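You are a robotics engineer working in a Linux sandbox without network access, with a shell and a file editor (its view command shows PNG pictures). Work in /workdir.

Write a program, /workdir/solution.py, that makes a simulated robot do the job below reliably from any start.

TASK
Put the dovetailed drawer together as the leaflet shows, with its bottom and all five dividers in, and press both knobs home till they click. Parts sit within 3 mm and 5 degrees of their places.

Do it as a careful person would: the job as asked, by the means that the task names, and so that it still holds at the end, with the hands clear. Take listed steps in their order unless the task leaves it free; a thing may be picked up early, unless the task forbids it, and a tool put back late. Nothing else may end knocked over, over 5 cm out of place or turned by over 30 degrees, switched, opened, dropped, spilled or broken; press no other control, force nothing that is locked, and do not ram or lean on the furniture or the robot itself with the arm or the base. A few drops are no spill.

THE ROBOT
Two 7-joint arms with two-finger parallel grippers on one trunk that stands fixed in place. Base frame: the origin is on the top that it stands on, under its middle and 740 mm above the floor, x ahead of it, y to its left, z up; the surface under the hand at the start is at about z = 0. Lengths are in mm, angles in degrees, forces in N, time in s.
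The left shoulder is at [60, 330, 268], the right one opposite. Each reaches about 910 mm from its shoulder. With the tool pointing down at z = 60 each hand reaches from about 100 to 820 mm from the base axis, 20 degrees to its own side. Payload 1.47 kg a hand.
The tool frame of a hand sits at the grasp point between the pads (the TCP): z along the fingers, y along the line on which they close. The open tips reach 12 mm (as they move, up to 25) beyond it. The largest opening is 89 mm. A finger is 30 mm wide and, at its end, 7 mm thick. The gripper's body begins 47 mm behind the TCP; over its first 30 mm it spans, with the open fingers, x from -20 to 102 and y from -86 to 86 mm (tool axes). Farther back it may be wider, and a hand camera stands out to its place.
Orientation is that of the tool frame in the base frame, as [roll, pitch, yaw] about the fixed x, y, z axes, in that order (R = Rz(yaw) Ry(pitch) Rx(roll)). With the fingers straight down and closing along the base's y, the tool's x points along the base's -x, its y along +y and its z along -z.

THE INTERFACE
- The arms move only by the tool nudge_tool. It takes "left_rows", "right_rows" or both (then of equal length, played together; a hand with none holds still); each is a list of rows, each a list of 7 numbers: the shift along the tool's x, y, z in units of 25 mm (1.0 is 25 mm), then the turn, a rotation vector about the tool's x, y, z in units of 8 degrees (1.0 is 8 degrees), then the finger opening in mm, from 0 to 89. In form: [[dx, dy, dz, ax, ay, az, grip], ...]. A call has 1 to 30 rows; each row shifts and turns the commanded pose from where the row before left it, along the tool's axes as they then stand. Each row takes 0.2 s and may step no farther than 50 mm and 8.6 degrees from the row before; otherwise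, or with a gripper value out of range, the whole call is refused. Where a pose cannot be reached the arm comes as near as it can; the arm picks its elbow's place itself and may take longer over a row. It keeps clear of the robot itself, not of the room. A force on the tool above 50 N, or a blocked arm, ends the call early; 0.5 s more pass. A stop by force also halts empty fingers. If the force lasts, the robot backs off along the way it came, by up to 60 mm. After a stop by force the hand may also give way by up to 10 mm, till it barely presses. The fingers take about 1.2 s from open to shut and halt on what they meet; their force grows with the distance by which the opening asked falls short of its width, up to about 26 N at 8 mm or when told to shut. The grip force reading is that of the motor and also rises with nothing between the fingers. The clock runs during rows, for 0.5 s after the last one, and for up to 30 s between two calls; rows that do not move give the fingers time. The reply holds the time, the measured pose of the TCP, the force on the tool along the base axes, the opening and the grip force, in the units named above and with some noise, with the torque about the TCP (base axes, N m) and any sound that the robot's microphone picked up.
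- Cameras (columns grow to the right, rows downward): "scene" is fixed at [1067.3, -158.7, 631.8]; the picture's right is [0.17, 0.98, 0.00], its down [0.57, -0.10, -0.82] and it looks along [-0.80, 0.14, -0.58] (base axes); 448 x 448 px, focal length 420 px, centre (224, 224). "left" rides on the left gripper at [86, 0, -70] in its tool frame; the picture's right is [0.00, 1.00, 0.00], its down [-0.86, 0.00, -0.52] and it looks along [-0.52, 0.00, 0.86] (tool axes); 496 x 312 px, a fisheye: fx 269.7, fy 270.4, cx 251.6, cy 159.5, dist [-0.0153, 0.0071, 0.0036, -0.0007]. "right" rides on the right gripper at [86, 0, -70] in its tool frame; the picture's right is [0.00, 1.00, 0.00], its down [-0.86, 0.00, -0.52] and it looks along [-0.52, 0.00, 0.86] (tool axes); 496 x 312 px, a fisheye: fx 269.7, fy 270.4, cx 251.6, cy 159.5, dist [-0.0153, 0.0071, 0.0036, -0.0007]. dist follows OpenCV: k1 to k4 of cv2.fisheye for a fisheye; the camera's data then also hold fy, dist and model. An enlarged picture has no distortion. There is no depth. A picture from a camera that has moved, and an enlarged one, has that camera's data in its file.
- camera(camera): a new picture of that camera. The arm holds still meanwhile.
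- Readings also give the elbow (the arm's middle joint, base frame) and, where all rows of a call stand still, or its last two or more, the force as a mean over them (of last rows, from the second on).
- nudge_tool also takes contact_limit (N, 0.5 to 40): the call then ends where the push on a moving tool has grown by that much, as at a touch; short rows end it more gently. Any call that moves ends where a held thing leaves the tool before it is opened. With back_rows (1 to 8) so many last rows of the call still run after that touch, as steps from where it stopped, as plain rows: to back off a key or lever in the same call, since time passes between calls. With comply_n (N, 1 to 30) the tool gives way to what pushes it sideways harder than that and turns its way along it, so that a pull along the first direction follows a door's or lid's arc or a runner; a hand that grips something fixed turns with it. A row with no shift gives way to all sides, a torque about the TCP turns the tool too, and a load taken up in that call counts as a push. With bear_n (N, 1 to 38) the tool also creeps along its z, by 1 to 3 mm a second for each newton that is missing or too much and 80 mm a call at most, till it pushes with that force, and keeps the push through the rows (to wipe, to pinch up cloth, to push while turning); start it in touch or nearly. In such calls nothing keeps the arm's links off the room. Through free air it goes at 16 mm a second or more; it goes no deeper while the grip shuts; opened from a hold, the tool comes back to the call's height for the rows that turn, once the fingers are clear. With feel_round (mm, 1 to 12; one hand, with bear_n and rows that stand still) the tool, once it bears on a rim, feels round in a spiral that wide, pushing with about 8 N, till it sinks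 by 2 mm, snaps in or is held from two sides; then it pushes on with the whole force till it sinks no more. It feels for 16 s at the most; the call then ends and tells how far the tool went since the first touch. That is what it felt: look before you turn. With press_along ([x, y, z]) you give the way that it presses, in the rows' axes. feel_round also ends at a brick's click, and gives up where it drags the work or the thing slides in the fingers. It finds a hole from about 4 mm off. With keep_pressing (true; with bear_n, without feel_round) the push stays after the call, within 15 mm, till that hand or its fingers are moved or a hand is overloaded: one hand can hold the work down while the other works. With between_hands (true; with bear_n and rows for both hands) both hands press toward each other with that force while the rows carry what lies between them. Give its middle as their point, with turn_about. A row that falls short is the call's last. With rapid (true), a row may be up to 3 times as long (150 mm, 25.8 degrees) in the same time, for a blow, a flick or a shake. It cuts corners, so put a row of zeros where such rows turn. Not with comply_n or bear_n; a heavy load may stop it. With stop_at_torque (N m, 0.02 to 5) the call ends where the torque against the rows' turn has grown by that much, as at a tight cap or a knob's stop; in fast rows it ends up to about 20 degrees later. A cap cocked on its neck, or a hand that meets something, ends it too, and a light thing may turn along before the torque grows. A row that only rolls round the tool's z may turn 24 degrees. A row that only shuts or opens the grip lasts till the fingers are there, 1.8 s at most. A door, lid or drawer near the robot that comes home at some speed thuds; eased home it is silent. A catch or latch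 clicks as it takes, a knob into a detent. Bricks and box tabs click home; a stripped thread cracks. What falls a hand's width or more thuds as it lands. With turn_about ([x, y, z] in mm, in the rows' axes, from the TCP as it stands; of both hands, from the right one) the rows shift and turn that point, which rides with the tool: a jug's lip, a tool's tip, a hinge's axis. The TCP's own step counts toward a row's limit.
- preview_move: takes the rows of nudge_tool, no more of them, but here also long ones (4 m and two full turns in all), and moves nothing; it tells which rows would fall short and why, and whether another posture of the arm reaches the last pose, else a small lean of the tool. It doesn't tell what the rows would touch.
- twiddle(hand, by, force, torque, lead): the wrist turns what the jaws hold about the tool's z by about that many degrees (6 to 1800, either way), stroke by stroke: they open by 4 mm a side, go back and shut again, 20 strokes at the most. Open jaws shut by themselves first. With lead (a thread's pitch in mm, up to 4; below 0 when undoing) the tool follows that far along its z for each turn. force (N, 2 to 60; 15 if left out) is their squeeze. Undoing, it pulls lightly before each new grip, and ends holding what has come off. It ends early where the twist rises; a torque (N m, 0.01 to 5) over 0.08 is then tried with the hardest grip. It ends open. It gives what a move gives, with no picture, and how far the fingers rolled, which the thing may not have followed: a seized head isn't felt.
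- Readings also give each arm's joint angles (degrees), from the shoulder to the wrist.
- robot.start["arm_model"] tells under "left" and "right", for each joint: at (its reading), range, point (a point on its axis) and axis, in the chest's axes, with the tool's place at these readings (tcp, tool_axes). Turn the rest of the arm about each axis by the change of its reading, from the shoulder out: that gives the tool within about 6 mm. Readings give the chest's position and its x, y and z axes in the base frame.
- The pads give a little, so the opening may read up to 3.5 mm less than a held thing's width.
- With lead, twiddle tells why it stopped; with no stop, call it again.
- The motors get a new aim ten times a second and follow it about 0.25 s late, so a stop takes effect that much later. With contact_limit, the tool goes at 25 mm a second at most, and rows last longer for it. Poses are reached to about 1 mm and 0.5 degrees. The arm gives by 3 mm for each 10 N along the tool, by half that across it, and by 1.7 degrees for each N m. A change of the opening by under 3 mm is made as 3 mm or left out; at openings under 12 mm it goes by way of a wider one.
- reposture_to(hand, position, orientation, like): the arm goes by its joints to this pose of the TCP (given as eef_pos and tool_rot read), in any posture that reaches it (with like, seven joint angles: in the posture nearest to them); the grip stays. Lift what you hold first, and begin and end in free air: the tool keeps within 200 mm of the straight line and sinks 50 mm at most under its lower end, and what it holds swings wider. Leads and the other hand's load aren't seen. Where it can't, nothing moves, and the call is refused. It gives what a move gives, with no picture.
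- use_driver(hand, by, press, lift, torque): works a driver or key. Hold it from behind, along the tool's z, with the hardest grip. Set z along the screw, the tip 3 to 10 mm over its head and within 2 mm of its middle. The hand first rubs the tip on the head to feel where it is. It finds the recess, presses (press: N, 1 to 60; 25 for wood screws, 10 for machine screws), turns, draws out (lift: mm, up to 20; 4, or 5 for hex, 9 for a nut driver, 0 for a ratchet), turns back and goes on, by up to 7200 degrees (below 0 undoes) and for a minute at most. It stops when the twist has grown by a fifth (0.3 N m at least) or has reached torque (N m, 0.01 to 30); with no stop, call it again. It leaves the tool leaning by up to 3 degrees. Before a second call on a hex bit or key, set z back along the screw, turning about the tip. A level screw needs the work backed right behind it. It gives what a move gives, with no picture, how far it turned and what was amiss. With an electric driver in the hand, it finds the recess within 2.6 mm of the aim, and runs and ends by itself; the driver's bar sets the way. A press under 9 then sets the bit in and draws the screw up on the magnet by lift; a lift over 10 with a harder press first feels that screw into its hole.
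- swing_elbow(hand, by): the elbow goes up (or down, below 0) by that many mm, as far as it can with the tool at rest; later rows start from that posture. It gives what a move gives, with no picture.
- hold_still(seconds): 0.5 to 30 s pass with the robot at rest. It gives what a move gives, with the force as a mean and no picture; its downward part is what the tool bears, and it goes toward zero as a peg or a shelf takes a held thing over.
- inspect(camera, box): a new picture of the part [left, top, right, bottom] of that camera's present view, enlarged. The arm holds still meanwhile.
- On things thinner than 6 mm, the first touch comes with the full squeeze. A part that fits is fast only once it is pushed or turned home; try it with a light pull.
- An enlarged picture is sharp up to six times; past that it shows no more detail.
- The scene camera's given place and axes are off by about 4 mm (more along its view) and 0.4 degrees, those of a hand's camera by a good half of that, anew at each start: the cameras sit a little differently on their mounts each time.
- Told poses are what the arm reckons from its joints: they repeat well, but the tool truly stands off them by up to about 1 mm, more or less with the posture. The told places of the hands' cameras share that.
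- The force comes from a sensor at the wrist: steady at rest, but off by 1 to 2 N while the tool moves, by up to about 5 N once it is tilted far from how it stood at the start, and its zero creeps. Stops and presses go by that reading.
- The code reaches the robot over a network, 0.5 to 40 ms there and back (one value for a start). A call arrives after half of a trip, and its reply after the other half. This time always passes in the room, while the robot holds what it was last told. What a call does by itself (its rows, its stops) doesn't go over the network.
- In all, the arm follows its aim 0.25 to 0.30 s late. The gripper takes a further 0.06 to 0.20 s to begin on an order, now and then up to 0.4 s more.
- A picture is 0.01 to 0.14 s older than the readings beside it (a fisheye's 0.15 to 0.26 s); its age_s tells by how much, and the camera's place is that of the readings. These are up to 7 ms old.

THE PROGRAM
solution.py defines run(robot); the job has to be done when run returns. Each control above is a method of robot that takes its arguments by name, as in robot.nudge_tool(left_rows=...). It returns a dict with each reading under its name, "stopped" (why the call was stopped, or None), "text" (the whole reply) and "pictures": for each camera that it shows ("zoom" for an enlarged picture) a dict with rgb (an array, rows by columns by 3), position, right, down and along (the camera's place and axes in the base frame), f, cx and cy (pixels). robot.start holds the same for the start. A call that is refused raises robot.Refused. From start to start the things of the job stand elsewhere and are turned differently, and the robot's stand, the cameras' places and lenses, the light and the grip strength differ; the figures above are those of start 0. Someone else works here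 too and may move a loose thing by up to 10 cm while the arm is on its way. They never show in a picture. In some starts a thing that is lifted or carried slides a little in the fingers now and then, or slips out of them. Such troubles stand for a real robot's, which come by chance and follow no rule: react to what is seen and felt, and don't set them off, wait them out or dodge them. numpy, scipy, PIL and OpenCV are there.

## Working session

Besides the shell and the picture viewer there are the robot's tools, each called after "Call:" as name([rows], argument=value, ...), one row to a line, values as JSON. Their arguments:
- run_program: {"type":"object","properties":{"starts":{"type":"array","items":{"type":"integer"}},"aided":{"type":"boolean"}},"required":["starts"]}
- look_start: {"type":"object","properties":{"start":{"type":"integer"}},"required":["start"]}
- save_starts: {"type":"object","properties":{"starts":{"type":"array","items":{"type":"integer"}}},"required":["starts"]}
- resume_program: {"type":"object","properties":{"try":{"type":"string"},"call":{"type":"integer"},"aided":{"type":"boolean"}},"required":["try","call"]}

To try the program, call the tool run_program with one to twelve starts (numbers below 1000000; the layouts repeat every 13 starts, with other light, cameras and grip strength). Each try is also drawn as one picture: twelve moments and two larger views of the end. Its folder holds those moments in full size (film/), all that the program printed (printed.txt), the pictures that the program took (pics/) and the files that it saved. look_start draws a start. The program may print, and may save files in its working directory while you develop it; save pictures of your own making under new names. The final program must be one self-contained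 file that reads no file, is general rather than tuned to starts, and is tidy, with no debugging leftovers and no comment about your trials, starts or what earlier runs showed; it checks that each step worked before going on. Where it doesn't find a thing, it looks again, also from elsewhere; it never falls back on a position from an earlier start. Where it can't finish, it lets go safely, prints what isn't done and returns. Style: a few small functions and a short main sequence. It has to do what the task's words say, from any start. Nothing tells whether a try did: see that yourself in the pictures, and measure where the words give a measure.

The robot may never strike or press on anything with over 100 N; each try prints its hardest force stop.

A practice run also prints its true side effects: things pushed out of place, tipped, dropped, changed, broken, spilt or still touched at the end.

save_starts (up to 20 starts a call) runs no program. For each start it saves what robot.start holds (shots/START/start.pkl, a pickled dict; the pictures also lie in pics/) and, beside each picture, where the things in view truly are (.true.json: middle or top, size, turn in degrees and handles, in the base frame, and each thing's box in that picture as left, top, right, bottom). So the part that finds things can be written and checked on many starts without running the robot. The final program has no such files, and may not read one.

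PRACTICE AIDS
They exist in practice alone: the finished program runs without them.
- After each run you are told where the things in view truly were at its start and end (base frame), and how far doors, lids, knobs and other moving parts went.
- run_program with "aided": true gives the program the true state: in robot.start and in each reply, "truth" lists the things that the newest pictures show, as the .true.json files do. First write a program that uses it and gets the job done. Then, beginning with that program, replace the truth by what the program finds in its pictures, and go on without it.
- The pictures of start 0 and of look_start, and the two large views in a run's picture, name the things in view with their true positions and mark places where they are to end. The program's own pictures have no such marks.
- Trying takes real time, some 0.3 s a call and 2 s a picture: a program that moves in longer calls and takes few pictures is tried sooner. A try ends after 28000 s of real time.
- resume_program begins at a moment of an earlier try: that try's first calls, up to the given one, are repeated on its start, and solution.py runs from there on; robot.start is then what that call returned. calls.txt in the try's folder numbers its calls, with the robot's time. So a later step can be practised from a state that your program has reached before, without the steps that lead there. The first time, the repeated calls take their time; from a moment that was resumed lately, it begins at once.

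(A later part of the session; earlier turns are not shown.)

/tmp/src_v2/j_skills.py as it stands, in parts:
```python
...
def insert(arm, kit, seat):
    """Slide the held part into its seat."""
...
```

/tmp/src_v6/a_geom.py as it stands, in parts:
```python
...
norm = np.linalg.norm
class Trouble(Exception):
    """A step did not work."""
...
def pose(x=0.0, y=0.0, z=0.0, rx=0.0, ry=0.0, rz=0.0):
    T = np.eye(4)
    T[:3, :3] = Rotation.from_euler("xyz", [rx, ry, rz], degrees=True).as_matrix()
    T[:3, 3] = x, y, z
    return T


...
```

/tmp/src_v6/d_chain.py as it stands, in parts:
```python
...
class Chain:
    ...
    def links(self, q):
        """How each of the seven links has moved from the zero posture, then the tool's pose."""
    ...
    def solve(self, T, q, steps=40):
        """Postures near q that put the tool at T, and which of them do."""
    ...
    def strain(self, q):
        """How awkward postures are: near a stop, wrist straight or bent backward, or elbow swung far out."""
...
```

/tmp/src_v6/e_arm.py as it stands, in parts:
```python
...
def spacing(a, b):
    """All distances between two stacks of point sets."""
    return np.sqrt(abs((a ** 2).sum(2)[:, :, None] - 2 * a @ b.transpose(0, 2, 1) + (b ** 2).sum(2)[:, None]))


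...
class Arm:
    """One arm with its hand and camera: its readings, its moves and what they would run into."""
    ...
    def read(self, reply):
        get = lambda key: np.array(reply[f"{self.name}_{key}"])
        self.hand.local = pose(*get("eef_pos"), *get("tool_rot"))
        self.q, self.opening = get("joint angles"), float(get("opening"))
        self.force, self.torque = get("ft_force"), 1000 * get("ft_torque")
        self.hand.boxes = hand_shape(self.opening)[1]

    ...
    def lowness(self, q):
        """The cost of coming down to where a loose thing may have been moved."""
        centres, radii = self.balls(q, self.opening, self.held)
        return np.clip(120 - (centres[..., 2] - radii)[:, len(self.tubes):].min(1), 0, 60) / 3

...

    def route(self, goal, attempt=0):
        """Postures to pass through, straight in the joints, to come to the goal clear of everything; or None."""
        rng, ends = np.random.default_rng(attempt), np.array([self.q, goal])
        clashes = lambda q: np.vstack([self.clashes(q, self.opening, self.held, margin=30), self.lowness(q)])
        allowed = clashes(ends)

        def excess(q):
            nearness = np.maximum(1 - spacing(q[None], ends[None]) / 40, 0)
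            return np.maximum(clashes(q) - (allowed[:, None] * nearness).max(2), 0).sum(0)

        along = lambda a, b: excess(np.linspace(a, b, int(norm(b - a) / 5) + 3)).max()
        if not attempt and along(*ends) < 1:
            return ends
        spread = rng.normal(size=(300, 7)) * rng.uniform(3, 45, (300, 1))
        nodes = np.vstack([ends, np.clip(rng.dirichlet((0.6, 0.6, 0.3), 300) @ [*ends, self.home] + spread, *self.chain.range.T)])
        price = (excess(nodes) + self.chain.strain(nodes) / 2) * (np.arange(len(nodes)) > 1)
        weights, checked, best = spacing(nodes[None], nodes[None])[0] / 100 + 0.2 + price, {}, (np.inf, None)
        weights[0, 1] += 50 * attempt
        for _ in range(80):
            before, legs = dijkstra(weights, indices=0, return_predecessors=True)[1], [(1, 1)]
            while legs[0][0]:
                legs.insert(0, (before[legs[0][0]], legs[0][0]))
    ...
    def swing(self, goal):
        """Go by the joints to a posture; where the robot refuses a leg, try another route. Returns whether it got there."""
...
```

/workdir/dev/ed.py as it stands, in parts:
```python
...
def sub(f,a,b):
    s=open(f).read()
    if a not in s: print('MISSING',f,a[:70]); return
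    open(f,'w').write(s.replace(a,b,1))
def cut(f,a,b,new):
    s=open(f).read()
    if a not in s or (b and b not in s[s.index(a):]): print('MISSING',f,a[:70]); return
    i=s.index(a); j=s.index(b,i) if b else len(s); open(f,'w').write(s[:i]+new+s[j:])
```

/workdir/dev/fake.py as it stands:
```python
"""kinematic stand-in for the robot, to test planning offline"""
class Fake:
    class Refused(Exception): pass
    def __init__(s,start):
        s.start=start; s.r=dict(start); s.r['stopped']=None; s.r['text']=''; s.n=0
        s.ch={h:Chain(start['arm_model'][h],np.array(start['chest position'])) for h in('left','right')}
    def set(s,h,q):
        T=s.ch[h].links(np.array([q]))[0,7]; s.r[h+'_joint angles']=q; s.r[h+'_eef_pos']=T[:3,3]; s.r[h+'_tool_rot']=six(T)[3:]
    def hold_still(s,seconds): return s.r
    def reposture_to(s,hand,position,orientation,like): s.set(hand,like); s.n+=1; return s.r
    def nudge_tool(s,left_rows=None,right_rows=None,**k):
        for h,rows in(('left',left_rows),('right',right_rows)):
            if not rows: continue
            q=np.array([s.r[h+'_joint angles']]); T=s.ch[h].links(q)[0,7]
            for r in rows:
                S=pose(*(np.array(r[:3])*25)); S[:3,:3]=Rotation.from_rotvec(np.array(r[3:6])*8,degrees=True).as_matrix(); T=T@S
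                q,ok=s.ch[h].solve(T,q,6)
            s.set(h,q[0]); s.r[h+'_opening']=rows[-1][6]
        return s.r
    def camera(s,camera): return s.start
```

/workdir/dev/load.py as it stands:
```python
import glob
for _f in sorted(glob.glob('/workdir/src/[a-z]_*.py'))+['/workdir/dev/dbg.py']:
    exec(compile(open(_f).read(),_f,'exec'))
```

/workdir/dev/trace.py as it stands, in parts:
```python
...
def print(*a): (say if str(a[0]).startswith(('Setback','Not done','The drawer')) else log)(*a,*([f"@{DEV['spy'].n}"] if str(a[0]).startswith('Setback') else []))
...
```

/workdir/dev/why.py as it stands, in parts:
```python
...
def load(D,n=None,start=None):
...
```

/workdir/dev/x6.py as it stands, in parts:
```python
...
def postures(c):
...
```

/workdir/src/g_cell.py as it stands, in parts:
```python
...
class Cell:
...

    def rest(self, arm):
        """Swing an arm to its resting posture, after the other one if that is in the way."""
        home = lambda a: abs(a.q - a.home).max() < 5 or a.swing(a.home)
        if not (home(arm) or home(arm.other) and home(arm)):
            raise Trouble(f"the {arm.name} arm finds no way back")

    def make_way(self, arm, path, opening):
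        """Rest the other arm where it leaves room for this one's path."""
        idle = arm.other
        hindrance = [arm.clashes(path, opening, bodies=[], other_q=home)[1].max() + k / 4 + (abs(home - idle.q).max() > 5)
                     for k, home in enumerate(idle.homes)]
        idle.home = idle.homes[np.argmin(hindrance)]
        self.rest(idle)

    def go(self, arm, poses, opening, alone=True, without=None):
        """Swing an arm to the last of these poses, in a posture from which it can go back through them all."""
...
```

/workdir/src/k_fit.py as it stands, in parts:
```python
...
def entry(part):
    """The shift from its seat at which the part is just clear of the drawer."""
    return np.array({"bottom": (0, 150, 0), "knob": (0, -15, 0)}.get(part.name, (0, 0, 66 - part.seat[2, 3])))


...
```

```bash
cd /workdir; cat > dev/rt.py <<'EOF'
"""rt.py: tries route planners on the recorded cases"""
exec(open('/workdir/dev/why.py').read())
import time
def setup(s,goal):
    ends=np.array([s.q,goal])
    clashes = lambda q: np.vstack([s.clashes(q, s.opening, s.held, margin=30), s.lowness(q)])
    allowed = clashes(ends)
    def excess(q):
        nearness = np.maximum(1 - spacing(q[None], ends[None]) / 40, 0)
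        return np.maximum(clashes(q) - (allowed[:, None] * nearness).max(2), 0).sum(0)
    return ends,excess
def score(s,goal,way):
    if way is None: return 'None'
    ends,excess=setup(s,goal)
    return f"{len(way)}n/{sum(norm(b-a) for a,b in zip(way,way[1:])):.0f}deg/{max(excess(np.linspace(a,b,int(norm(b-a)/5)+3)).max() for a,b in zip(way,way[1:])):.0f}"
def anchors(s,ends):
    tools=s.chain.links(ends)[:,7]
    return np.vstack([ends,ends,ends,*[s.chain.solve(pose(x,0,z)@tools,ends,15)[0] for x,z in product((0,120),(100,250))],s.homes])
def prm(s,goal,attempt=0,power=2):
    rng=np.random.default_rng(attempt); ends,excess=setup(s,goal)
    along = lambda a, b: excess(np.linspace(a, b, int(norm(b - a) / 5) + 3)).max()
    A=anchors(s,ends); a,b=A[rng.integers(len(A),size=(2,400))]
    spread = rng.normal(size=(400, 7)) * rng.uniform(0, 30, (400, 1))
    nodes=np.vstack([A[4:],np.clip(a+(b-a)*rng.uniform(size=(400,1))+spread,*s.chain.range.T)])
    price = (excess(nodes) + s.chain.strain(nodes) / 2) * (np.arange(len(nodes)) > 1)
    weights, checked, best = (spacing(nodes[None], nodes[None])[0] / 100)**power + 0.4 + price, {}, (np.inf, None)
    for _ in range(120):
        before, legs = dijkstra(weights, indices=0, return_predecessors=True)[1], [(1, 1)]
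        while legs[0][0]:
            legs.insert(0, (before[legs[0][0]], legs[0][0]))
        fresh = [leg for leg in legs[:-1] if leg not in checked]
        for leg in fresh:
            checked[leg] = along(*nodes[list(leg)])
            weights[leg] += checked[leg]
        best = min(best, (sum(checked[leg] for leg in legs[:-1]), nodes[[a for a, _ in legs]]), key=lambda entry: entry[0])
        if not fresh or best[0] < 1:
            break
    return best[1] if best[0] < 40 else None
def rrt(s,goal,attempt=0):
    rng=np.random.default_rng(attempt); ends,excess=setup(s,goal)
    A=anchors(s,ends)
    def reach(a,b,tol):
        line=np.linspace(a,b,int(norm(b-a)/5)+3); blocked=np.flatnonzero(excess(line)>tol)
        return line[max(blocked[0]-2,0)] if len(blocked) else b
    trees=[[ends[0]]],[[ends[1]]]
    for k in range(300):
        tol=1+k*k/2500
        a,b=A[rng.integers(len(A),size=2)]
        q=np.clip(a+(b-a)*rng.uniform()+rng.normal(size=7)*rng.uniform(0,30),s.chain.range[:,0]+10,s.chain.range[:,1]-10)
        for tree in (trees[k%2],trees[1-k%2]):
            path=min(tree,key=lambda p:norm(p[-1]-q)); q=reach(path[-1],q,tol); tree.append(path+[q])
        if (trees[0][-1][-1]==trees[1][-1][-1]).all():
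            way=trees[0][-1]+trees[1][-1][-2::-1]; out=[way[0]]; i=0
            while i<len(way)-1:
                i=next(j for j in range(len(way)-1,i,-1) if j==i+1 or reach(way[i],way[j],tol) is way[j]); out.append(way[i])
            return np.array(out)
for S in map(int,sys.argv[1:]):
    D=f'/tmp/smoke{S}'; c,k=load(D); B=k.parts+[k.drawer]+[x for a in c.arms for x in(a.hand,a.camera,a.witness)]
    for C in pickle.load(open(D+'/cases.pkl','rb')):
        for b,(T,p,pv,bx) in zip(B,C['bodies']): b.local,b.parent,b.pivot,b.boxes=T,None if p is None else B[p],pv,bx
        for a,q,o,h,held in zip(c.arms,C['q'],C['o'],C['home'],C['held']): a.q,a.opening,a.home,a.held=q,o,h,None if held is None else B[held]
        arm=[a for a in c.arms if a.name==C['arm']][0]; row=[]
        for f in (Arm.route,prm,rrt):
            t=time.time(); w=f(arm,C['goal']); row.append(f"{score(arm,C['goal'],w):>16} {time.time()-t:4.1f}s")
        print(S,*row,flush=True)
EOF
(python3 dev/rt.py 60 65 57 > /tmp/a.txt & python3 dev/rt.py 58 62 66 > /tmp/b.txt & wait); cat /tmp/a.txt /tmp/b.txt
```

```text
60      3n/211deg/0  0.2s      4n/225deg/0  0.2s      3n/288deg/0  0.1s
60     3n/261deg/15  2.0s     4n/270deg/16  3.1s     3n/262deg/11  3.9s
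60      3n/203deg/0  0.2s      4n/209deg/0  0.1s      4n/289deg/0  0.2s
60             None  1.0s      5n/293deg/0  0.6s      3n/295deg/0  1.2s
60      3n/230deg/0  0.3s      4n/234deg/0  0.3s      3n/308deg/0  0.1s
60      3n/177deg/1  0.3s      4n/181deg/1  0.2s      3n/355deg/0  0.1s
60             None  1.8s      6n/316deg/0  1.3s      5n/337deg/3  1.7s
65      3n/370deg/0  0.5s      5n/365deg/0  0.1s      3n/373deg/1  0.1s
65      3n/108deg/0  0.6s       3n/94deg/0  0.3s      3n/119deg/0  0.4s
65      3n/228deg/2  1.0s      4n/266deg/2  1.8s      3n/197deg/2  0.7s
65             None  1.4s             None  1.6s             None  4.6s
65             None  1.4s      5n/256deg/0  0.2s      3n/261deg/0  0.2s
57      3n/162deg/1  0.1s      4n/166deg/0  0.2s      3n/218deg/0  0.0s
57      3n/266deg/1  0.2s      5n/272deg/0  0.3s      3n/284deg/0  0.9s
57      3n/179deg/0  0.5s      4n/206deg/0  0.5s      3n/256deg/0  0.3s
57       3n/66deg/0  0.1s       3n/68deg/1  0.1s       4n/72deg/0  0.1s
57      4n/193deg/0  1.0s      4n/188deg/0  0.4s      3n/192deg/0  0.2s
57      3n/156deg/0  0.7s      3n/152deg/1  0.2s      3n/201deg/0  0.1s
57      3n/132deg/0  0.1s      3n/131deg/0  0.2s      3n/194deg/0  0.1s
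57      3n/258deg/0  1.0s      5n/285deg/0  1.6s      4n/322deg/1  0.2s
57      3n/240deg/1  0.1s      5n/251deg/0  0.1s      3n/306deg/0  0.0s
57      3n/162deg/0  0.1s      4n/166deg/0  0.1s      3n/211deg/0  0.1s
57      3n/172deg/2  0.9s      4n/178deg/0  0.8s      3n/233deg/0  0.1s
57      3n/156deg/0  0.7s      4n/149deg/1  0.6s      3n/202deg/0  0.1s
57      3n/158deg/0  0.4s      4n/154deg/1  0.3s      3n/198deg/0  0.1s
57      3n/158deg/0  0.5s      4n/154deg/1  0.3s      3n/198deg/0  0.1s
57      3n/116deg/0  0.2s      3n/126deg/0  0.2s      3n/337deg/0  0.0s
57      3n/134deg/0  0.1s      3n/134deg/0  0.1s      3n/374deg/0  0.1s
57      3n/188deg/0  0.5s      4n/195deg/0  0.2s      3n/345deg/0  0.1s
57      3n/217deg/0  0.6s      4n/218deg/0  0.2s      3n/273deg/0  0.0s
57      3n/188deg/0  0.5s      4n/195deg/0  0.2s      3n/345deg/0  0.1s
57      3n/227deg/0  0.2s      5n/254deg/0  0.2s      4n/256deg/0  0.9s
58             None  0.9s     4n/269deg/30  1.4s     5n/336deg/17  2.1s
58             None  1.0s             None  1.8s     3n/251deg/14  2.0s
58      3n/188deg/0  0.2s      4n/186deg/0  0.1s      3n/187deg/1  0.1s
58      3n/149deg/0  0.3s      4n/160deg/0  0.2s      3n/168deg/0  0.0s
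58      3n/240deg/0  0.4s      5n/253deg/0  0.3s      3n/327deg/0  0.2s
58      3n/127deg/0  0.2s      3n/140deg/0  0.2s      3n/134deg/0  0.1s
58      3n/234deg/0  0.9s      4n/231deg/1  0.4s      4n/320deg/1  0.2s
58      3n/334deg/6  1.2s      6n/403deg/5  1.9s      3n/356deg/5  1.3s
58             None  1.2s             None  1.9s             None  3.7s
58             None  1.1s             None  2.2s             None  3.5s
58             None  1.4s             None  1.9s             None  3.5s
58             None  0.8s             None  1.3s      3n/180deg/0  0.3s
58       3n/79deg/0  0.1s       3n/75deg/1  0.1s      3n/274deg/0  0.1s
58      3n/113deg/0  0.2s      3n/117deg/0  0.2s      3n/122deg/0  0.1s
58      3n/144deg/0  0.1s      3n/142deg/1  0.1s      3n/253deg/0  0.0s
58      3n/136deg/1  0.1s      3n/134deg/0  0.1s      3n/323deg/0  0.0s
58      4n/213deg/9  1.0s      4n/224deg/0  0.4s      4n/250deg/1  0.5s
58      3n/200deg/0  0.8s      4n/209deg/0  0.4s      3n/235deg/0  0.1s
58      3n/134deg/0  0.3s      3n/133deg/0  0.2s      3n/213deg/0  0.0s
58      3n/170deg/0  0.1s      4n/175deg/0  0.1s      3n/266deg/0  0.0s
62      3n/250deg/0  0.5s      5n/255deg/0  0.3s      3n/352deg/0  0.3s
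62      3n/157deg/0  0.4s      4n/160deg/0  0.2s      3n/171deg/0  0.4s
62             None  1.1s             None  1.5s             None  3.0s
62      3n/167deg/1  0.4s      4n/185deg/0  0.3s      3n/198deg/0  0.0s
62      3n/155deg/0  0.3s      3n/157deg/0  0.1s      3n/171deg/0  0.4s
62             None  0.7s      3n/127deg/0  0.2s      3n/145deg/0  0.4s
62      3n/141deg/0  0.5s      4n/125deg/0  0.5s      3n/205deg/0  0.1s
62       3n/82deg/1  0.1s       3n/80deg/1  0.1s       3n/90deg/1  0.1s
62       3n/75deg/0  0.3s       3n/81deg/1  0.5s      4n/227deg/0  0.2s
62      3n/143deg/0  0.5s      3n/147deg/0  0.3s      3n/214deg/0  0.3s
62      3n/264deg/0  0.1s      5n/274deg/1  0.1s      3n/320deg/0  0.0s
62      3n/144deg/0  0.6s      3n/128deg/0  0.2s      3n/147deg/0  0.4s
62      3n/135deg/0  0.1s      3n/136deg/0  0.1s      3n/205deg/0  0.0s
62      3n/135deg/0  0.6s      3n/142deg/0  0.4s      3n/152deg/3  1.0s
62      3n/214deg/0  0.1s      5n/235deg/0  0.2s      3n/313deg/0  0.1s
62       3n/57deg/1  0.1s       3n/69deg/0  0.1s      3n/335deg/0  0.0s
62      3n/130deg/0  0.2s      3n/131deg/0  0.1s      3n/167deg/0  0.1s
62             None  1.0s             None  1.8s             None  3.3s
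66      3n/216deg/0  0.1s      5n/220deg/0  0.1s      3n/255deg/0  0.0s
66      3n/130deg/0  0.1s      3n/131deg/0  0.1s      3n/298deg/0  0.0s
66             None  0.9s      4n/172deg/5  1.4s      3n/176deg/0  1.4s
66      3n/178deg/0  0.5s      4n/185deg/0  0.3s      3n/256deg/0  0.3s
66       3n/56deg/0  0.1s       3n/56deg/0  0.1s       3n/61deg/0  0.0s
66      4n/168deg/0  0.4s      4n/180deg/0  0.4s      4n/169deg/1  0.1s
66      3n/190deg/0  0.7s      5n/200deg/0  0.3s      3n/268deg/0  0.3s
66      3n/307deg/6  1.3s      5n/270deg/0  0.1s      3n/423deg/0  0.3s
66      3n/292deg/7  1.1s      5n/300deg/0  0.3s      4n/332deg/1  0.1s
66      3n/168deg/1  0.7s      4n/165deg/0  0.2s      3n/266deg/0  0.1s
66      3n/182deg/0  0.5s      4n/189deg/0  0.3s      3n/266deg/0  0.1s
66      3n/226deg/0  0.5s      5n/239deg/0  0.1s      3n/282deg/0  0.2s
66      3n/162deg/0  0.3s      4n/170deg/0  0.2s      3n/331deg/0  0.1s
66      3n/250deg/0  0.3s      4n/247deg/0  0.1s      3n/274deg/0  0.1s
66      3n/175deg/0  0.5s      3n/172deg/0  0.2s      3n/281deg/0  0.0s
66      3n/187deg/1  0.2s      4n/195deg/0  0.2s      3n/273deg/0  0.1s
66      3n/217deg/0  0.1s      4n/220deg/0  0.1s      3n/329deg/0  0.1s
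```

```bash
cd /workdir; cat > /tmp/e.py <<'EOF'
exec(open('/workdir/dev/ed.py').read())
f='/workdir/src/e_arm.py'
cut(f,"        spread = rng.normal(size=(300, 7))","            before, legs = dijkstra",'''        nodes = self.stations(ends, np.random.default_rng(attempt))
        price = (excess(nodes) + self.chain.strain(nodes) / 2) * (np.arange(len(nodes)) > 1)
        weights, checked, best = (spacing(nodes[None], nodes[None])[0] / 100) ** 2 + 0.6 + price, {}, (np.inf, None)
        weights[0, 1] += 50 * attempt
        for _ in range(120):
''')
sub(f,"        rng, ends = np.random.default_rng(attempt), np.array([self.q, goal])\n","        ends = np.array([self.q, goal])\n")
sub(f,"    def route(self, goal, attempt=0):",'''    def stations(self, ends, rng):
        """The two end postures, and a cloud of others about them, above them and toward the resting postures."""
        tools = self.chain.links(ends)[:, 7]
        lifted = [self.chain.solve(pose(x, 0, z) @ tools, ends, 15)[0] for x, z in product((0, 120), (100, 250))]
        anchors = np.vstack([ends, ends, ends, *lifted, self.homes])
        a, b = anchors[rng.integers(len(anchors), size=(2, 400))]
        cloud = a + (b - a) * rng.uniform(size=(400, 1)) + rng.normal(size=(400, 7)) * rng.uniform(0, 30, (400, 1))
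        return np.vstack([anchors[4:], np.clip(cloud, *self.chain.range.T)])

    def route(self, goal, attempt=0):''')
f='/workdir/src/g_cell.py'
cut(f,"        idle.home = idle.homes[np.argmin(hindrance)]","    def go(",'''        for home in idle.homes[np.argsort(hindrance)]:
            if abs(home - idle.q).max() < 5 or idle.route(home) is not None:
                break
        else:
            home = idle.homes[np.argmin(hindrance)]
        idle.home = home
        self.rest(idle)

''')
EOF
python3 /tmp/e.py; sed -n '/def make_way/,/def go/p' src/g_cell.py; grep -n "ROUTE" /tmp/smoke65/log.txt | tail -7 | cut -c1-150
```

```text
    def make_way(self, arm, path, opening):
        """Rest the other arm where it leaves room for this one's path."""
        idle = arm.other
        hindrance = [arm.clashes(path, opening, bodies=[], other_q=home)[1].max() + k / 4 + (abs(home - idle.q).max() > 5)
                     for k, home in enumerate(idle.homes)]
        for home in idle.homes[np.argsort(hindrance)]:
            if abs(home - idle.q).max() < 5 or idle.route(home) is not None:
                break
        else:
            home = idle.homes[np.argmin(hindrance)]
        idle.home = home
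        self.rest(idle)

    def go(self, arm, poses, opening, alone=True, without=None):
92:84 0s ROUTE right 0 3 [  0. -33.   0. 100.   0. 110.   0.] [ -12.   71.   48.   72.  -14.  134. -145.] 1.0s
176:194 0s ROUTE left 0 None [ 58.  34.  -3.  77.   2.  69. -20.] [-165.  -20.    0.   35.    0.   35.    0.] 1.3s [[0, 0, 0, 0, 0, 0, 0, 0, 0], [269,
177:194 0s ROUTE left 1 None [ 58.  34.  -3.  77.   2.  69. -20.] [-165.  -20.    0.   35.    0.   35.    0.] 1.2s [[0, 0, 0, 0, 0, 0, 0, 0, 0], [269,
178:194 0s ROUTE left 2 None [ 58.  34.  -3.  77.   2.  69. -20.] [-165.  -20.    0.   35.    0.   35.    0.] 1.2s [[0, 0, 0, 0, 0, 0, 0, 0, 0], [269,
181:196 0s ROUTE left 0 None [ 58.  34.  -3.  77.   2.  69. -20.] [-165.  -20.    0.   35.    0.   35.    0.] 1.0s [[0, 0, 0, 0, 0, 0, 0, 0, 0], [0, 0
182:196 0s ROUTE left 1 None [ 58.  34.  -3.  77.   2.  69. -20.] [-165.  -20.    0.   35.    0.   35.    0.] 0.9s [[0, 0, 0, 0, 0, 0, 0, 0, 0], [0, 0
183:196 0s ROUTE left 2 None [ 58.  34.  -3.  77.   2.  69. -20.] [-165.  -20.    0.   35.    0.   35.    0.] 0.9s [[0, 0, 0, 0, 0, 0, 0, 0, 0], [0, 0
```

```bash
cd /workdir; cat > /tmp/e.py <<'EOF'
exec(open('/workdir/dev/ed.py').read())
f='/workdir/src/g_cell.py'
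cut(f,"        for home in idle.homes[np.argsort(hindrance)]:","        self.rest(idle)","        idle.home = idle.homes[np.argmin(hindrance)]\n")
cut(f,"    def rest(self, arm):","    def make_way",'''    def rest(self, arm):
        """Swing an arm to its resting posture, after the other one if that is in the way; failing that, to a nearer one."""
        home = lambda a: abs(a.q - a.home).max() < 5 or a.swing(a.home)
        for posture in (arm.home, *arm.homes[np.argsort(norm(arm.homes - arm.q, axis=1))[:2]]):
            arm.home = posture
            if home(arm) or home(arm.other) and home(arm):
                return
        raise Trouble(f"the {arm.name} arm finds no way back")

''')
EOF
python3 /tmp/e.py; python3 build.py trace; (python3 dev/smoke.py 60 & python3 dev/smoke.py 65 & wait); (python3 dev/smoke.py 59 & python3 dev/smoke.py 61 & wait)
```

```text
homes [318. 330.] [ 148. -573.] knob:0rr front:0ll left side:0ll right sid:0ll bottom:2rl back:0ll long divi:0rr long divi:0rr short div:27rr short div:27ll short div:27ll knob:4rr knob:3rr The drawer is together, and both knobs are home.
calls 1046 t 0.0
65 site [ 336.6 -281.8    0.     0.    -0.    15. ] 46s
homes [148. 573.] [ 303. -418.] front:0rr left side:0rr right sid:1ll bottom:3lr back:0ll long divi:11ll long divi:0rr short div:27rr short div:27rr short div:27rr knob:300 knob:0ll knob:3ll knob:278ll knob:1ll knob:4ll The drawer is together, and both knobs are home.
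calls 1091 t 0.0
60 site [360. 204.   0.   0.  -0. 180.] 48s
homes [148. 572.] [ 303. -419.] front:0ll left side:1ll right sid:0ll bottom:3lr back:0ll long divi:0rr long divi:0rr short div:27rr short div:27rr short div:92rr knob:3ll knob:300 knob:1ll knob:4ll The drawer is together, and both knobs are home.
calls 1046 t 0.0
59 site [320.  24.   0.   0.  -0. 180.] 53s
homes [148. 573.] [ 148. -573.] front:0ll left side:0ll right sid:0ll bottom:1rl back:0rr long divi:0ll long divi:0ll short div:27rr short div:27rr short div:27rr knob:5rr knob:173rr knob:0rr knob:7rr The drawer is together, and both knobs are home.
calls 1039 t 0.0
61 site [ 336.6 -141.8    0.     0.    -0.    15. ] 61s
```

```bash
cd /workdir; cp -r src /tmp/src_v7
```

```text
(no output)
```

Call:
run_program(starts=[69], aided=true)

```text
start 69: the program ran to its end; ended at 1895 s after 1608 calls; force stops 0; side effects: none; picture: runs/034_start69/film.png
truly, at the start (base frame, mm): oak drawer front middle [147.0, -53.0, 31.0], turned -102.0 degrees; left drawer side middle [320.0, -261.0, 31.0], turned -92.0 degrees; right drawer side middle [278.0, -196.0, 31.0], turned -89.0 degrees; drawer back middle [348.0, -336.0, 25.0], turned -6.0 degrees; plywood drawer bottom middle [472.0, 229.0, 84.0], turned -71.0 degrees; long divider middle [407.0, 207.0, 32.0], turned -71.0 degrees; long divider middle [441.0, 218.0, 32.0], turned -71.0 degrees; short divider middle [305.0, 172.0, 32.0], turned -71.0 degrees; short divider middle [339.0, 183.0, 32.0], turned -71.0 degrees; short divider middle [373.0, 195.0, 32.0], turned -71.0 degrees; walnut knob middle [420.0, -91.0, 10.0], turned 104.0 degrees; walnut knob middle [220.0, -136.0, 10.0], turned -44.0 degrees; dovetailed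 drawer leaflet middle [568.0, -114.0, 133.0], turned -92.0 degrees; divider rack middle [390.0, 201.0, 13.0], turned -71.0 degrees; cup hinge middle [395.0, 397.0, 38.0], turned -99.0 degrees; cup hinge middle [315.0, 397.0, 38.0], turned -78.0 degrees
truly, at the end (base frame, mm): oak drawer front middle [266.0, 6.0, 31.0], turned -180.0 degrees; left drawer side middle [364.0, -70.0, 31.0], turned -180.0 degrees; right drawer side middle [168.0, -71.0, 31.0], turned -180.0 degrees; drawer back middle [266.0, -126.0, 37.0], turned 0.0 degrees; plywood drawer bottom middle [265.0, -74.0, 10.0], turned 0.0 degrees; long divider middle [266.0, -81.0, 32.0], turned -180.0 degrees; long divider middle [266.0, -42.0, 32.0], turned -180.0 degrees; short divider middle [220.0, -62.0, 32.0], turned -89.0 degrees; short divider middle [312.0, -61.0, 32.0], turned 90.0 degrees; short divider middle [266.0, -61.0, 32.0], turned -90.0 degrees; walnut knob middle [218.0, 22.0, 35.0], turned -180.0 degrees; walnut knob middle [314.0, 22.0, 35.0], turned -180.0 degrees
Setback: the bottom does not go in. @734
The drawer is together, and both knobs are home.
calls 1608 t 1894.9
```

```bash
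cd /workdir; ls runs/034_start69 | head -30; grep -n ">> slide_in\|LEFT bottom\|FEEL\|Setback\|<< slide_in" runs/034_start69/log.txt | head -30; cat dev/co.py; cat dev/fl.py
```

```text
calls.txt
film
film.png
fits.pkl
ground_123.pkl
log.txt
pics
printed.txt
solution.py
start.pkl
state_1014.pkl
state_1113.pkl
state_1223.pkl
state_123.pkl
state_1331.pkl
state_1434.pkl
state_1500.pkl
state_184.pkl
state_256.pkl
state_330.pkl
state_738.pkl
state_855.pkl
state_920.pkl
views.pkl
280:330 429s >> slide_in_bottom bottom
495:493 613s LEFT bottom [40.8 35.6] 12.7
497:494 617s FEEL 38.1 35.3 [ 0.4 -0.8  0.7]
504:502 622s LEFT bottom [24.3 19.6] 13.5
506:503 627s FEEL 21.8 21.1 [ 1.1 -2.6  0.5]
508:504 632s FEEL 21.8 20.4 [ 0.1 -2.4  1.2]
510:505 637s FEEL 21.8 20.0 [ 0.6 -1.5  0.5]
513:507 644s FEEL 21.8 19.4 [ 0.  -2.5  1.7]
520:515 648s LEFT bottom [20.1 17. ] 11.7
522:516 652s FEEL 18.4 18.0 [ 0.3 -2.3  1.2]
524:517 657s FEEL 18.4 17.5 [ 0.4 -2.5  1.3]
526:518 663s FEEL 18.4 17.2 [-0.8 -3.2  2.5]
529:520 670s FEEL 18.4 16.7 [ 0.2 -1.8  1. ]
851:734 891s Setback: the bottom does not go in. @734
859:738 898s >> slide_in_bottom bottom
1012:847 1030s LEFT bottom [4.4 2.7] 4.3
1024:855 1043s << slide_in_bottom bottom 
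1495:1202 1407s FEEL 19.3 19.2 [1.  0.  2.8]
1497:1203 1412s FEEL 19.3 0.2 [2.3 0.4 2.3]
1655:1311 1518s FEEL 38.1 10.9 [ 0.8  0.3 -1.6]
"""co.py run...: each lead-in in one line; with -v from to: the steps"""
import sys,re,numpy as np
np.set_printoptions(precision=1,suppress=True,linewidth=200)
if sys.argv[1]=='-v':
    for l in open(f'/workdir/runs/{sys.argv[2]}/log.txt'):
        m=re.match(r'(\d+) \d+s CORNER \[(.*?)\] \[(.*?)\]',l)
        if m and int(sys.argv[3])<=int(m[1])<=int(sys.argv[4]): print(m[1],*m[2].split(),'|',*m[3].split())
    sys.exit()
for run in sys.argv[1:]:
    out=[]; cur=None
    for l in open(f'/workdir/runs/{run}/log.txt'):
        m=re.match(r'(\d+) \d+s (.*)',l)
        if not m: continue
        n,t=int(m[1]),m[2]
        if t.startswith(('>> drop_in','>> slide_in')): name=t.split(' ',2)[2][:4]; out.append('|')
        if t.startswith('CORNER'):
            s=np.array(re.findall(r'\[(.*?)\]',t)[0].split(),float)
            if cur is None or n>cur[2]+1: cur=[name,n,n,s]; out.append(cur)
            cur[2],cur[3]=n,s
        if t.startswith('LEFT') and cur: out.append('L'+t.split('[')[1].split()[0]); 
    print(run,' '.join(o if isinstance(o,str) else f'{o[0]}@{o[1]}+{o[2]-o[1]+1}({o[3][0]:.1f},{o[3][1]:.1f},{o[3][4]:.1f})' for o in out))
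"""fl.py run from to [m]: the last fit of each call in short, with events (m: also moves)"""
import sys,re
run,a,b=sys.argv[1],int(sys.argv[2]),int(sys.argv[3]); out=[]; moves=len(sys.argv)>4
sq=lambda s:re.sub(r' +',' ',s).replace('[ ','[').replace(' ]',']').replace('-0. ','0 ').replace('0. ','0 ').replace('. ',' ').replace('.]',']')
for l in open(f'/workdir/runs/{run}/log.txt'):
    m=re.match(r'(\d+) \d+s (.*)',l)
    if not m or not a<=int(m[1])<=b: continue
    n,t=m[1],m[2]
    if t.startswith('FIT#'):
        if out and out[-1].startswith(n+' F'): out.pop()
        out.append(f"{n} F{t.split()[0][4:]}/{t.split()[1]}v")
    elif re.match(r' {5,}[a-z]',t):
        k=re.match(r' +([a-z ]+) (\d\.\d\d)(?: err (\[.*\]) yaw (\S+) tilt (\S+))?',t)
        nm=''.join(w[0] for w in k[1].split()) if ' ' in k[1] else k[1][:3]
        out[-1]+=sq(f" {nm} {k[2][1:] if k[2][0]=='0' else '1'}"+(f"{k[3]}{k[4]}"+(f"/{k[5]}" if k[5] not in('0','90') else '') if k[3] and 'divider' not in k[1] else ''))
    elif re.match(r'(>>|LEFT|PROUD|FEEL|KNOB|Setb|REFUSED|LOCATE|ENDED)',t): out.append(n+' '+sq(t)[:150])
    elif moves and re.match(r' +(nudge|repos)',t):
        t=re.sub(r'the force on the tool changed by as much as was asked.*','TOUCH',t).replace(' limNone','').replace('stopped in row','@'); t=re.sub(r' M \[.*?\]','',t); t=t if sys.argv[4]=='q' else re.sub(r' q \[.*?\]','',t)
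        out.append(n+sq(t)[:170])
print('\n'.join(out))
```

View /workdir/runs/034_start69/film.png

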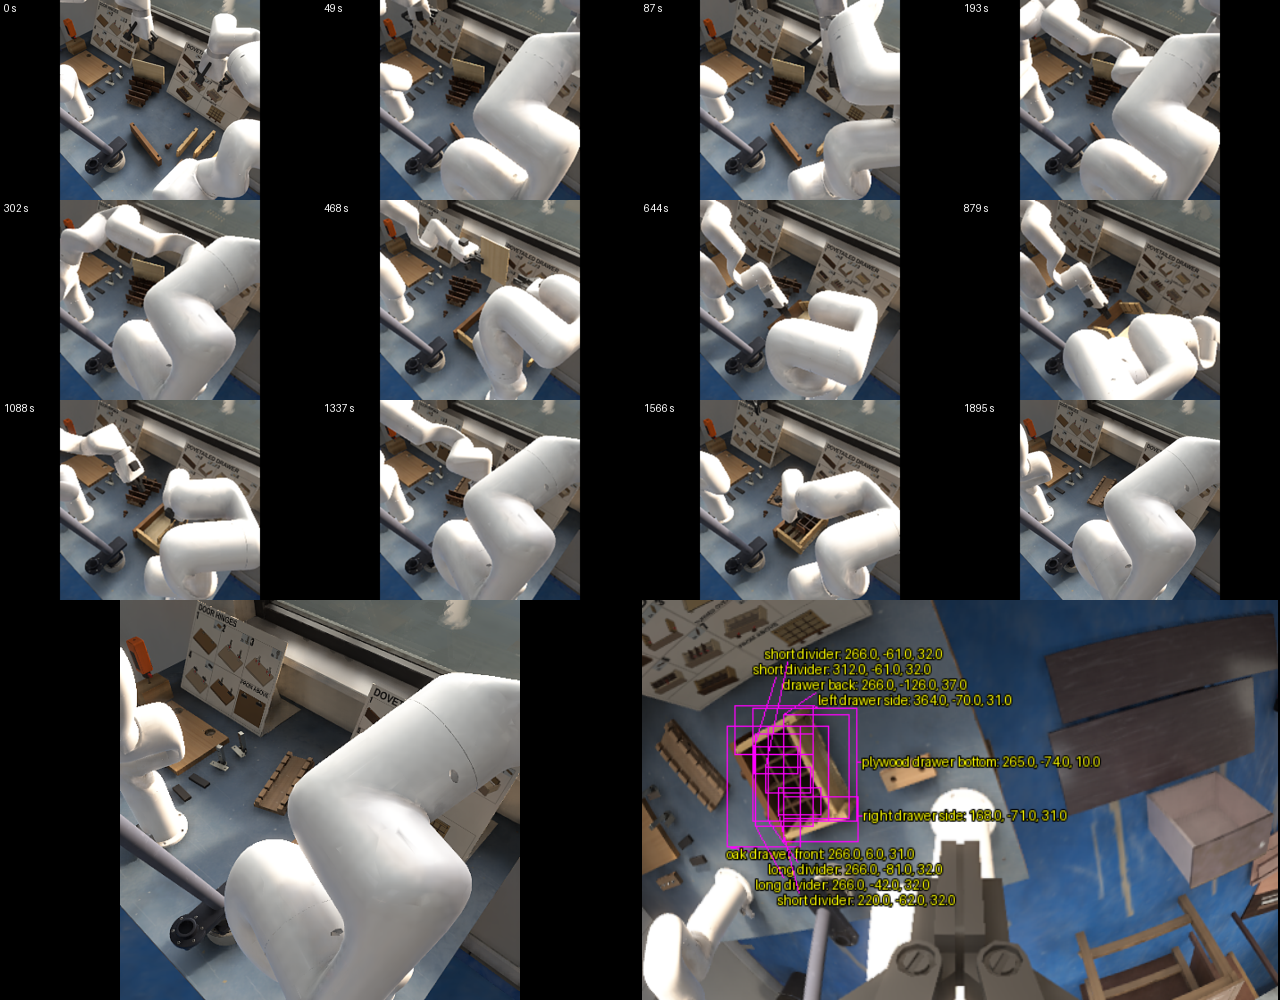

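```bash
cd /workdir; python3 dev/co.py 034_start69; python3 dev/fl.py 034_start69 395 530 | cut -c1-260; python3 dev/co.py -v 034_start69 425 490
```

```text
034_start69 | | | bott@431+54(-1.2,3.2,3.4) L40.8 L24.3 L20.1 bott@561+48(4.8,-0.0,-0.0) bott@635+70(-5.6,0.0,-0.0) | bott@784+53(-0.8,3.8,3.6) L4.4 | L-0.1 | long@967+27(-0.3,-0.3,0.0) L-0.1 | long@1067+27(-0.0,-0.3,-0.3) L-0.3 | shor@1164+29(-0.2,0.4,0.2) L19.5 L-0. | shor@1272+30(-0.2,0.1,0.0) L38.3 L-1.5 | shor@1384+30(-0.5,-0.1,0.2) L0.5 L1.7 L2.1
399 F34/5v fro .96[-0.7 -0.8 -0.2]0.0/129 ls .90[0 0.2 0.5]-0.4/38 rs .89[-0.4 0.7 -0.1]0.2/38 bot .85[-1.2 -1 1.5]-0.7/40
406 F35/5v fro .96[-0.6 -0.9 -0]-0.1/129 ls .93[0 -0.1 0.3]-0.6/38 rs .89[-0.8 0.4 0]-0.0/38 bot .91[-1.1 -1 2.6]-0.8/40
415 F36/6v fro .94[-1.1 -0.4 -0.4]-0.1/129 ls .93[0.9 0.6 0.1]-0.6/38 rs .90[-0.7 1.1 -0.4]0.0/38 bot .92[-0.8 -1.4 3.5]-0.1/38
426 F37/6v fro .99[-0.6 -0.8 -0.1]-0.2/129 ls .92[0.3 0.3 -0.3]-0.4/38 rs .90[-1.1 0.9 -0.5]0.4/38 bot .91[-0.9 -1 2.7]-0.1/38
493 F38/4v fro .92[-0.6 0.6 -0.9]-0.9/129 ls .36[2.3 -0.8 2.3]-0.2/39 rs .30[-1.3 1.3 6.5]-1.1/39 bot .88[1.4 -0.7 3.4]0.3/39
493 LEFT bottom [40.8 35.6] 12.7
494 FEEL 38.1 35.3 [0.4 -0.8 0.7]
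502 F39/5v fro .74[-0.2 0.8 -1]-0.6/129 ls .19[2.8 -8.2 2.4]-6.3/39 rs .56[-0.9 3.3 4.7]0.3/39 bot .93[1.2 -0.8 3]0.2/39
502 LEFT bottom [24.3 19.6] 13.5
503 FEEL 21.8 21.1 [1.1 -2.6 0.5]
504 FEEL 21.8 20.4 [0.1 -2.4 1.2]
505 FEEL 21.8 20.0 [0.6 -1.5 0.5]
507 FEEL 21.8 19.4 [0 -2.5 1.7]
515 F40/5v fro .70[-1.6 2.7 -1.6]-0.5/129 ls .30[4.9 -7.5 2]-6.1/39 rs .49[1.4 4.7 4.4]0.2/39 bot .94[0.9 -1.4 4.2]0.1/38
515 LEFT bottom [20.1 17] 11.7
516 FEEL 18.4 18.0 [0.3 -2.3 1.2]
517 FEEL 18.4 17.5 [0.4 -2.5 1.3]
518 FEEL 18.4 17.2 [-0.8 -3.2 2.5]
520 FEEL 18.4 16.7 [0.2 -1.8 1]
530 F43/6v fro .99[-0.7 2.2 -0.5]0.4/129 ls .56[2.3 0.6 4]-0.2/37 rs .37[3.5 1.1 0.3]0.4/37 bot .91[-0.6 -1.2 2.5]-0.4/38
431 2.2 0. -1. 2.2 0. 0. | 0.1 -0.1 0.1 0.1 -0.1 -0.4
432 2.2 0. -2. 2.2 0. 0. | 0. -0.1 -0.2 0. -0.1 -0.2
433 2.2 0. -3. 2.2 0. 0. | -0. 0.2 0.4 -0. 0.1 -0.4
434 2.2 0. -4. 2.2 0. 0. | 0.1 0.2 1.5 0.1 0.2 -0.6
435 2.3 0.6 -4. 2.3 0.6 0. | 0.2 -0.2 1.7 0.2 0.1 -0.7
436 2.4 1.2 -4. 2.4 1.2 0. | 0.2 -0.5 1.8 0.2 0.1 -0.5
437 2.5 1.8 -4. 2.5 1.8 0. | 0.2 -0.4 1.6 0.2 0.1 -0.8
438 2.5 1.8 -5. 2.5 1.8 0. | 0.1 -0.4 2.8 0.1 0.1 -0.4
439 2.6 2.4 -4.5 2.6 2.4 0. | 0.1 -0.5 2.4 0.1 0. -0.4
440 2.7 3. -4.5 2.7 3. 0. | 0.2 -0.3 2.4 0.2 0.2 -0.7
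441 2.8 3.6 -4.5 2.8 3.6 0. | 0.2 -0.2 0.2 0.2 -0.1 -0.7
442 2.8 3.6 -5.5 2.8 3.6 0. | 0.1 -0.3 -0.1 0.1 -0.2 -0.3
443 2.8 3.6 -6.5 2.8 3.6 0. | 0.1 -0.3 -0. 0.1 -0.2 -0.3
444 2.8 3.6 -7.5 2.8 3.6 0. | 0.2 -0.6 0. 0.2 -0.1 -0.7
445 2.8 3.6 -8.5 2.8 3.6 0. | 0.2 -0.3 0.3 0.2 -0.1 -0.6
446 2.8 3.6 -9.5 2.8 3.6 0. | 0.1 -0.5 -0. 0.1 -0.2 -0.5
447 2.8 3.6 -10.5 2.8 3.6 0. | 0. -0.3 -0.2 0. -0. -0.2
448 2.8 3.6 -11.5 2.8 3.6 0. | 0.2 -0.2 0.3 0.2 -0. -0.8
449 2.8 3.6 -12.5 2.8 3.6 0. | 0.2 -0.2 0.1 0.2 -0.1 -0.6
450 2.8 3.6 -13.5 2.8 3.6 0. | 0.2 -0.2 0.1 0.2 -0.1 -0.6
451 2.8 3.6 -14.5 2.8 3.6 0. | 0.1 -0.1 -0.2 0.1 -0.1 -0.5
452 2.8 3.6 -15.5 2.8 3.6 0. | 0.2 -0.2 0.1 0.2 -0.1 -0.5
453 2.8 3.6 -16.5 2.8 3.6 0. | 0. -0.2 -0.5 0. -0.1 -0.2
454 2.2 3.6 -16.5 2.2 3.6 0. | 0.2 -0.5 -0.1 0.2 -0.1 -0.6
455 1.6 3.6 -16.5 1.6 3.6 0. | 0.2 -0.3 0. 0.2 -0. -0.5
456 1. 3.6 -16.5 1. 3.6 0. | 0.2 -0.3 -0.2 0.2 0. -0.7
457 0.4 3.6 -16.5 0.4 3.6 0. | 0.2 -0.4 -0.1 0.2 -0. -0.7
458 -0.2 3.6 -16.5 -0.2 3.6 0. | 0.3 -0.4 -0. 0.3 -0. -0.7
459 -0.8 3.6 -16.5 -0.8 3.6 0. | 0.3 -0.4 0.2 0.3 -0. -0.8
460 -1.4 3.6 -16.5 -1.4 3.6 0. | 0.3 -0.5 0. 0.3 -0.1 -0.7
461 -2. 3.6 -16.5 -2. 3.6 0. | 0.2 -0.4 -0.3 0.2 0. -0.5
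462 -2.6 3.6 -16.5 -2.6 3.6 0. | 0.2 -0.5 -0.4 0.2 0. -0.4
463 -3.2 3.6 -16.5 -3.2 3.6 0. | 0.3 -0.5 0.1 0.3 -0. -0.8
464 -3.8 3.6 -16.5 -3.8 3.6 0. | 0.2 -0.6 -0.5 0.2 -0.1 -0.3
465 -3.8 3.6 -16.5 -3.8 3.6 -1. | 0.2 -0.3 -0.3 0.2 0. -0.3
466 -3.8 3.6 -16.5 -3.8 3.6 -2. | 0.1 -0.4 -0.5 0.1 0. -0.1
467 -3.8 3.6 -16.5 -3.8 3.6 -3. | 0.1 -0.2 -0.2 0.1 0.1 -0.3
468 -3.8 3.6 -16.5 -3.8 3.6 -4. | 0.2 -0.3 0. 0.2 0. -0.4
469 -3.8 3.6 -16.5 -3.8 3.6 -5. | 0.3 -0.4 -0.2 0.3 0.2 -0.5
470 -3.8 3.6 -16.5 -3.8 3.6 -6. | 0.1 -0.5 -0.1 0.1 0. -0.3
471 -3.8 3.6 -16.5 -3.8 3.6 -7. | 0.1 -0.4 -0.3 0.1 -0. -0.1
472 -3.8 3.6 -16.5 -3.8 3.6 -8. | 0.1 -0.5 -0.4 0.1 -0.1 -0.2
473 -3.8 3.6 -16.5 -3.8 3.6 -9. | 0.2 -0.4 -0.4 0.2 0. -0.5
474 -3.8 3.6 -16.5 -3.8 3.6 -10. | 0.1 -0.3 -0.1 0.1 -0.1 -0.3
475 -3.8 3.6 -16.5 -3.8 3.6 -11. | 0.2 -0.2 -0. 0.2 -0. -0.6
476 -3.8 3.6 -16.5 -3.8 3.6 -12. | 0. -0.4 -0.3 0. -0.2 -0.1
477 -3.8 3.6 -16.5 -3.8 3.6 -13. | 0.2 -0.2 0.2 0.2 0. -0.5
478 -3.8 3.6 -16.5 -3.8 3.6 -14. | 0.1 -0.4 -0.1 0.1 -0.2 -0.1
479 -3.8 3.6 -16.5 -3.8 3.6 -15. | 0.1 -0.3 -0.3 0.1 0.1 -0.2
480 -3.8 3.6 -16.5 -3.8 3.6 -16. | 0.2 -0.1 0. 0.2 -0.1 -0.5
481 -3.1 3.6 -16.5 -3.1 3.6 -16.5 | 0.1 -0.3 -0.4 0.1 -0.1 -0.3
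482 -2.4 3.4 -16.5 -2.4 3.5 -16.5 | 0. -0.2 -0.3 0. -0.2 -0.3
483 -1.7 3.4 -16.5 -1.7 3.4 -16.5 | 0.1 -0.3 -0.2 0.1 -0.2 -0.4
484 -1.2 3.2 -16.5 -1.2 3.4 -16.5 | -0. -0.1 -0.4 -0. -0.2 -0.2
```

```bash
cd /workdir; cat dev/rf.py | head -30; ls runs/034_start69/pics | awk -F_ '$1>=415 && $1<=495' | tr '\n' ' '; python3 dev/fl.py 034_start69 484 494 m | cut -c1-220
```

```text
"""replay of logged fits: Replay(run).at(i) -> views,bodies,free,search"""
import os; os.environ['OPENBLAS_NUM_THREADS']='1'
exec(open('/workdir/dev/load.py').read()); exec(open('/workdir/dev/fake.py').read())
class Replay:
    def __init__(s,d):
        s.d=glob.glob(f'/workdir/runs/{d}')[0]; s.cell=Cell(Fake(pickle.load(open(s.d+'/start.pkl','rb')))); s.kit=Kit(); s.cell.parts=s.kit.parts
        s.B=s.kit.parts+[s.kit.drawer]+[x for a in s.cell.arms for x in(a.hand,a.camera,a.witness)]; s.F=pickle.load(open(s.d+'/fits.pkl','rb'))
        calls=[l.split() for l in open(s.d+'/calls.txt')]; shots=[int(c[0]) for c in calls if c[3] in('camera','inspect')]
        fs=sorted((f for f in glob.glob(s.d+'/pics/*.png') if '/000_' not in f),key=lambda f:int(os.path.basename(f).split('_')[0]))
        if 'runs/018' in s.d:
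            ref=[int(l.split()[0]) for l in open(s.d+'/log.txt') if 'REFUSED' in l]
            for r in ref: shots=[n+(n>=r) for n in shots]
        shots=shots[-len(fs):]; s.files={f"{n:03d}_{os.path.basename(f)[:-4].split('_')[1]}":f for n,f in zip(shots,fs)}
    def set(s,snap):
        for b,(T,p,pv,bx) in zip(s.B,snap): b.local,b.parent,b.pivot,b.boxes=T,None if p is None else s.B[p],pv,bx
    def pic(s,p): return dict(p,rgb=np.array(Image.open(s.files[p['file']]).convert('RGB')))
    def at(s,i,when='after'):
        f=s.F[i]; s.set(f[when])
        return [View(s.pic(p),s.B[c],{s.B[h]:T for h,T in H.items()}) for p,c,H in f['views']],s.cell.bodies,{s.B[k]:u for k,u in f['free'].items()},f['search']
if __name__=='__main__':
    os.path.exists('pics/m.png') and os.remove('pics/m.png')
    R=Replay(sys.argv[1]); ims=[]
    for i in map(int,sys.argv[2:]):
        V,B,free,_=R.at(i); sh=[b for b in B if len(b.points) and any(b.rides(f) for f in free)]
        ims+=[overlay(v,B,sh,1) for v in V]
    tile(ims,min(3,len(ims)))
425_left.json 425_left.png 433_right.json 433_right.png 434_zoom.json 434_zoom.png 435_zoom.json 435_zoom.png 437_left.json 437_left.png 438_zoom.json 438_zoom.png 440_right.json 440_right.png 441_zoom.json 441_zoom.png 442_zoom.json 442_zoom.png 444_left.json 444_left.png 445_zoom.json 445_zoom.png 448_right.json 448_right.png 449_zoom.json 449_zoom.png 450_zoom.json 450_zoom.png 452_left.json 452_left.png 453_zoom.json 453_zoom.png 454_zoom.json 454_zoom.png 459_right.json 459_right.png 460_zoom.json 460_zoom.png 461_zoom.json 461_zoom.png 463_left.json 463_left.png 464_zoom.json 464_zoom.png 465_zoom.json 465_zoom.png 484 nudge r n4 pos [284.8 -203.9 186.9] rot [-127.8 0.1 -0.2] F [0.3 -0.1 0.5] o 4.8 
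485 nudge r n30 lim5 pos [285.1 -175.9 165.5] rot [-128 0.1 -0.4] F [0.2 -1.4 0.8] o 4.8 
486 nudge r n30 lim5 pos [285.4 -147.5 142.7] rot [-128 0.1 -0.3] F [-0.1 -1.1 0.6] o 4.8 
487 nudge r n30 lim5 pos [285.2 -128.5 128] rot [-128.2 0.5 -0.1] F [0 -0.4 0.6] o 4.8 @ 23 (right hand): TOUCH
493 F38/4v fro .92[-0.6 0.6 -0.9]-0.9/129 ls .36[2.3 -0.8 2.3]-0.2/39 rs .30[-1.3 1.3 6.5]-1.1/39 bot .88[1.4 -0.7 3.4]0.3/39
493 LEFT bottom [40.8 35.6] 12.7
494 nudge r n16 pos [284.9 -126.6 126.2] rot [-128 0.1 -0.2] F [0.4 -0.8 0.7] o 4.8 
494 FEEL 38.1 35.3 [0.4 -0.8 0.7]
```

```bash
cd /workdir; python3 dev/rf.py 034_start69 37 38; python3 -c "
from PIL import Image; print(Image.open('/workdir/pics/m.png').size)"
```

```text
(1488, 1984)
```

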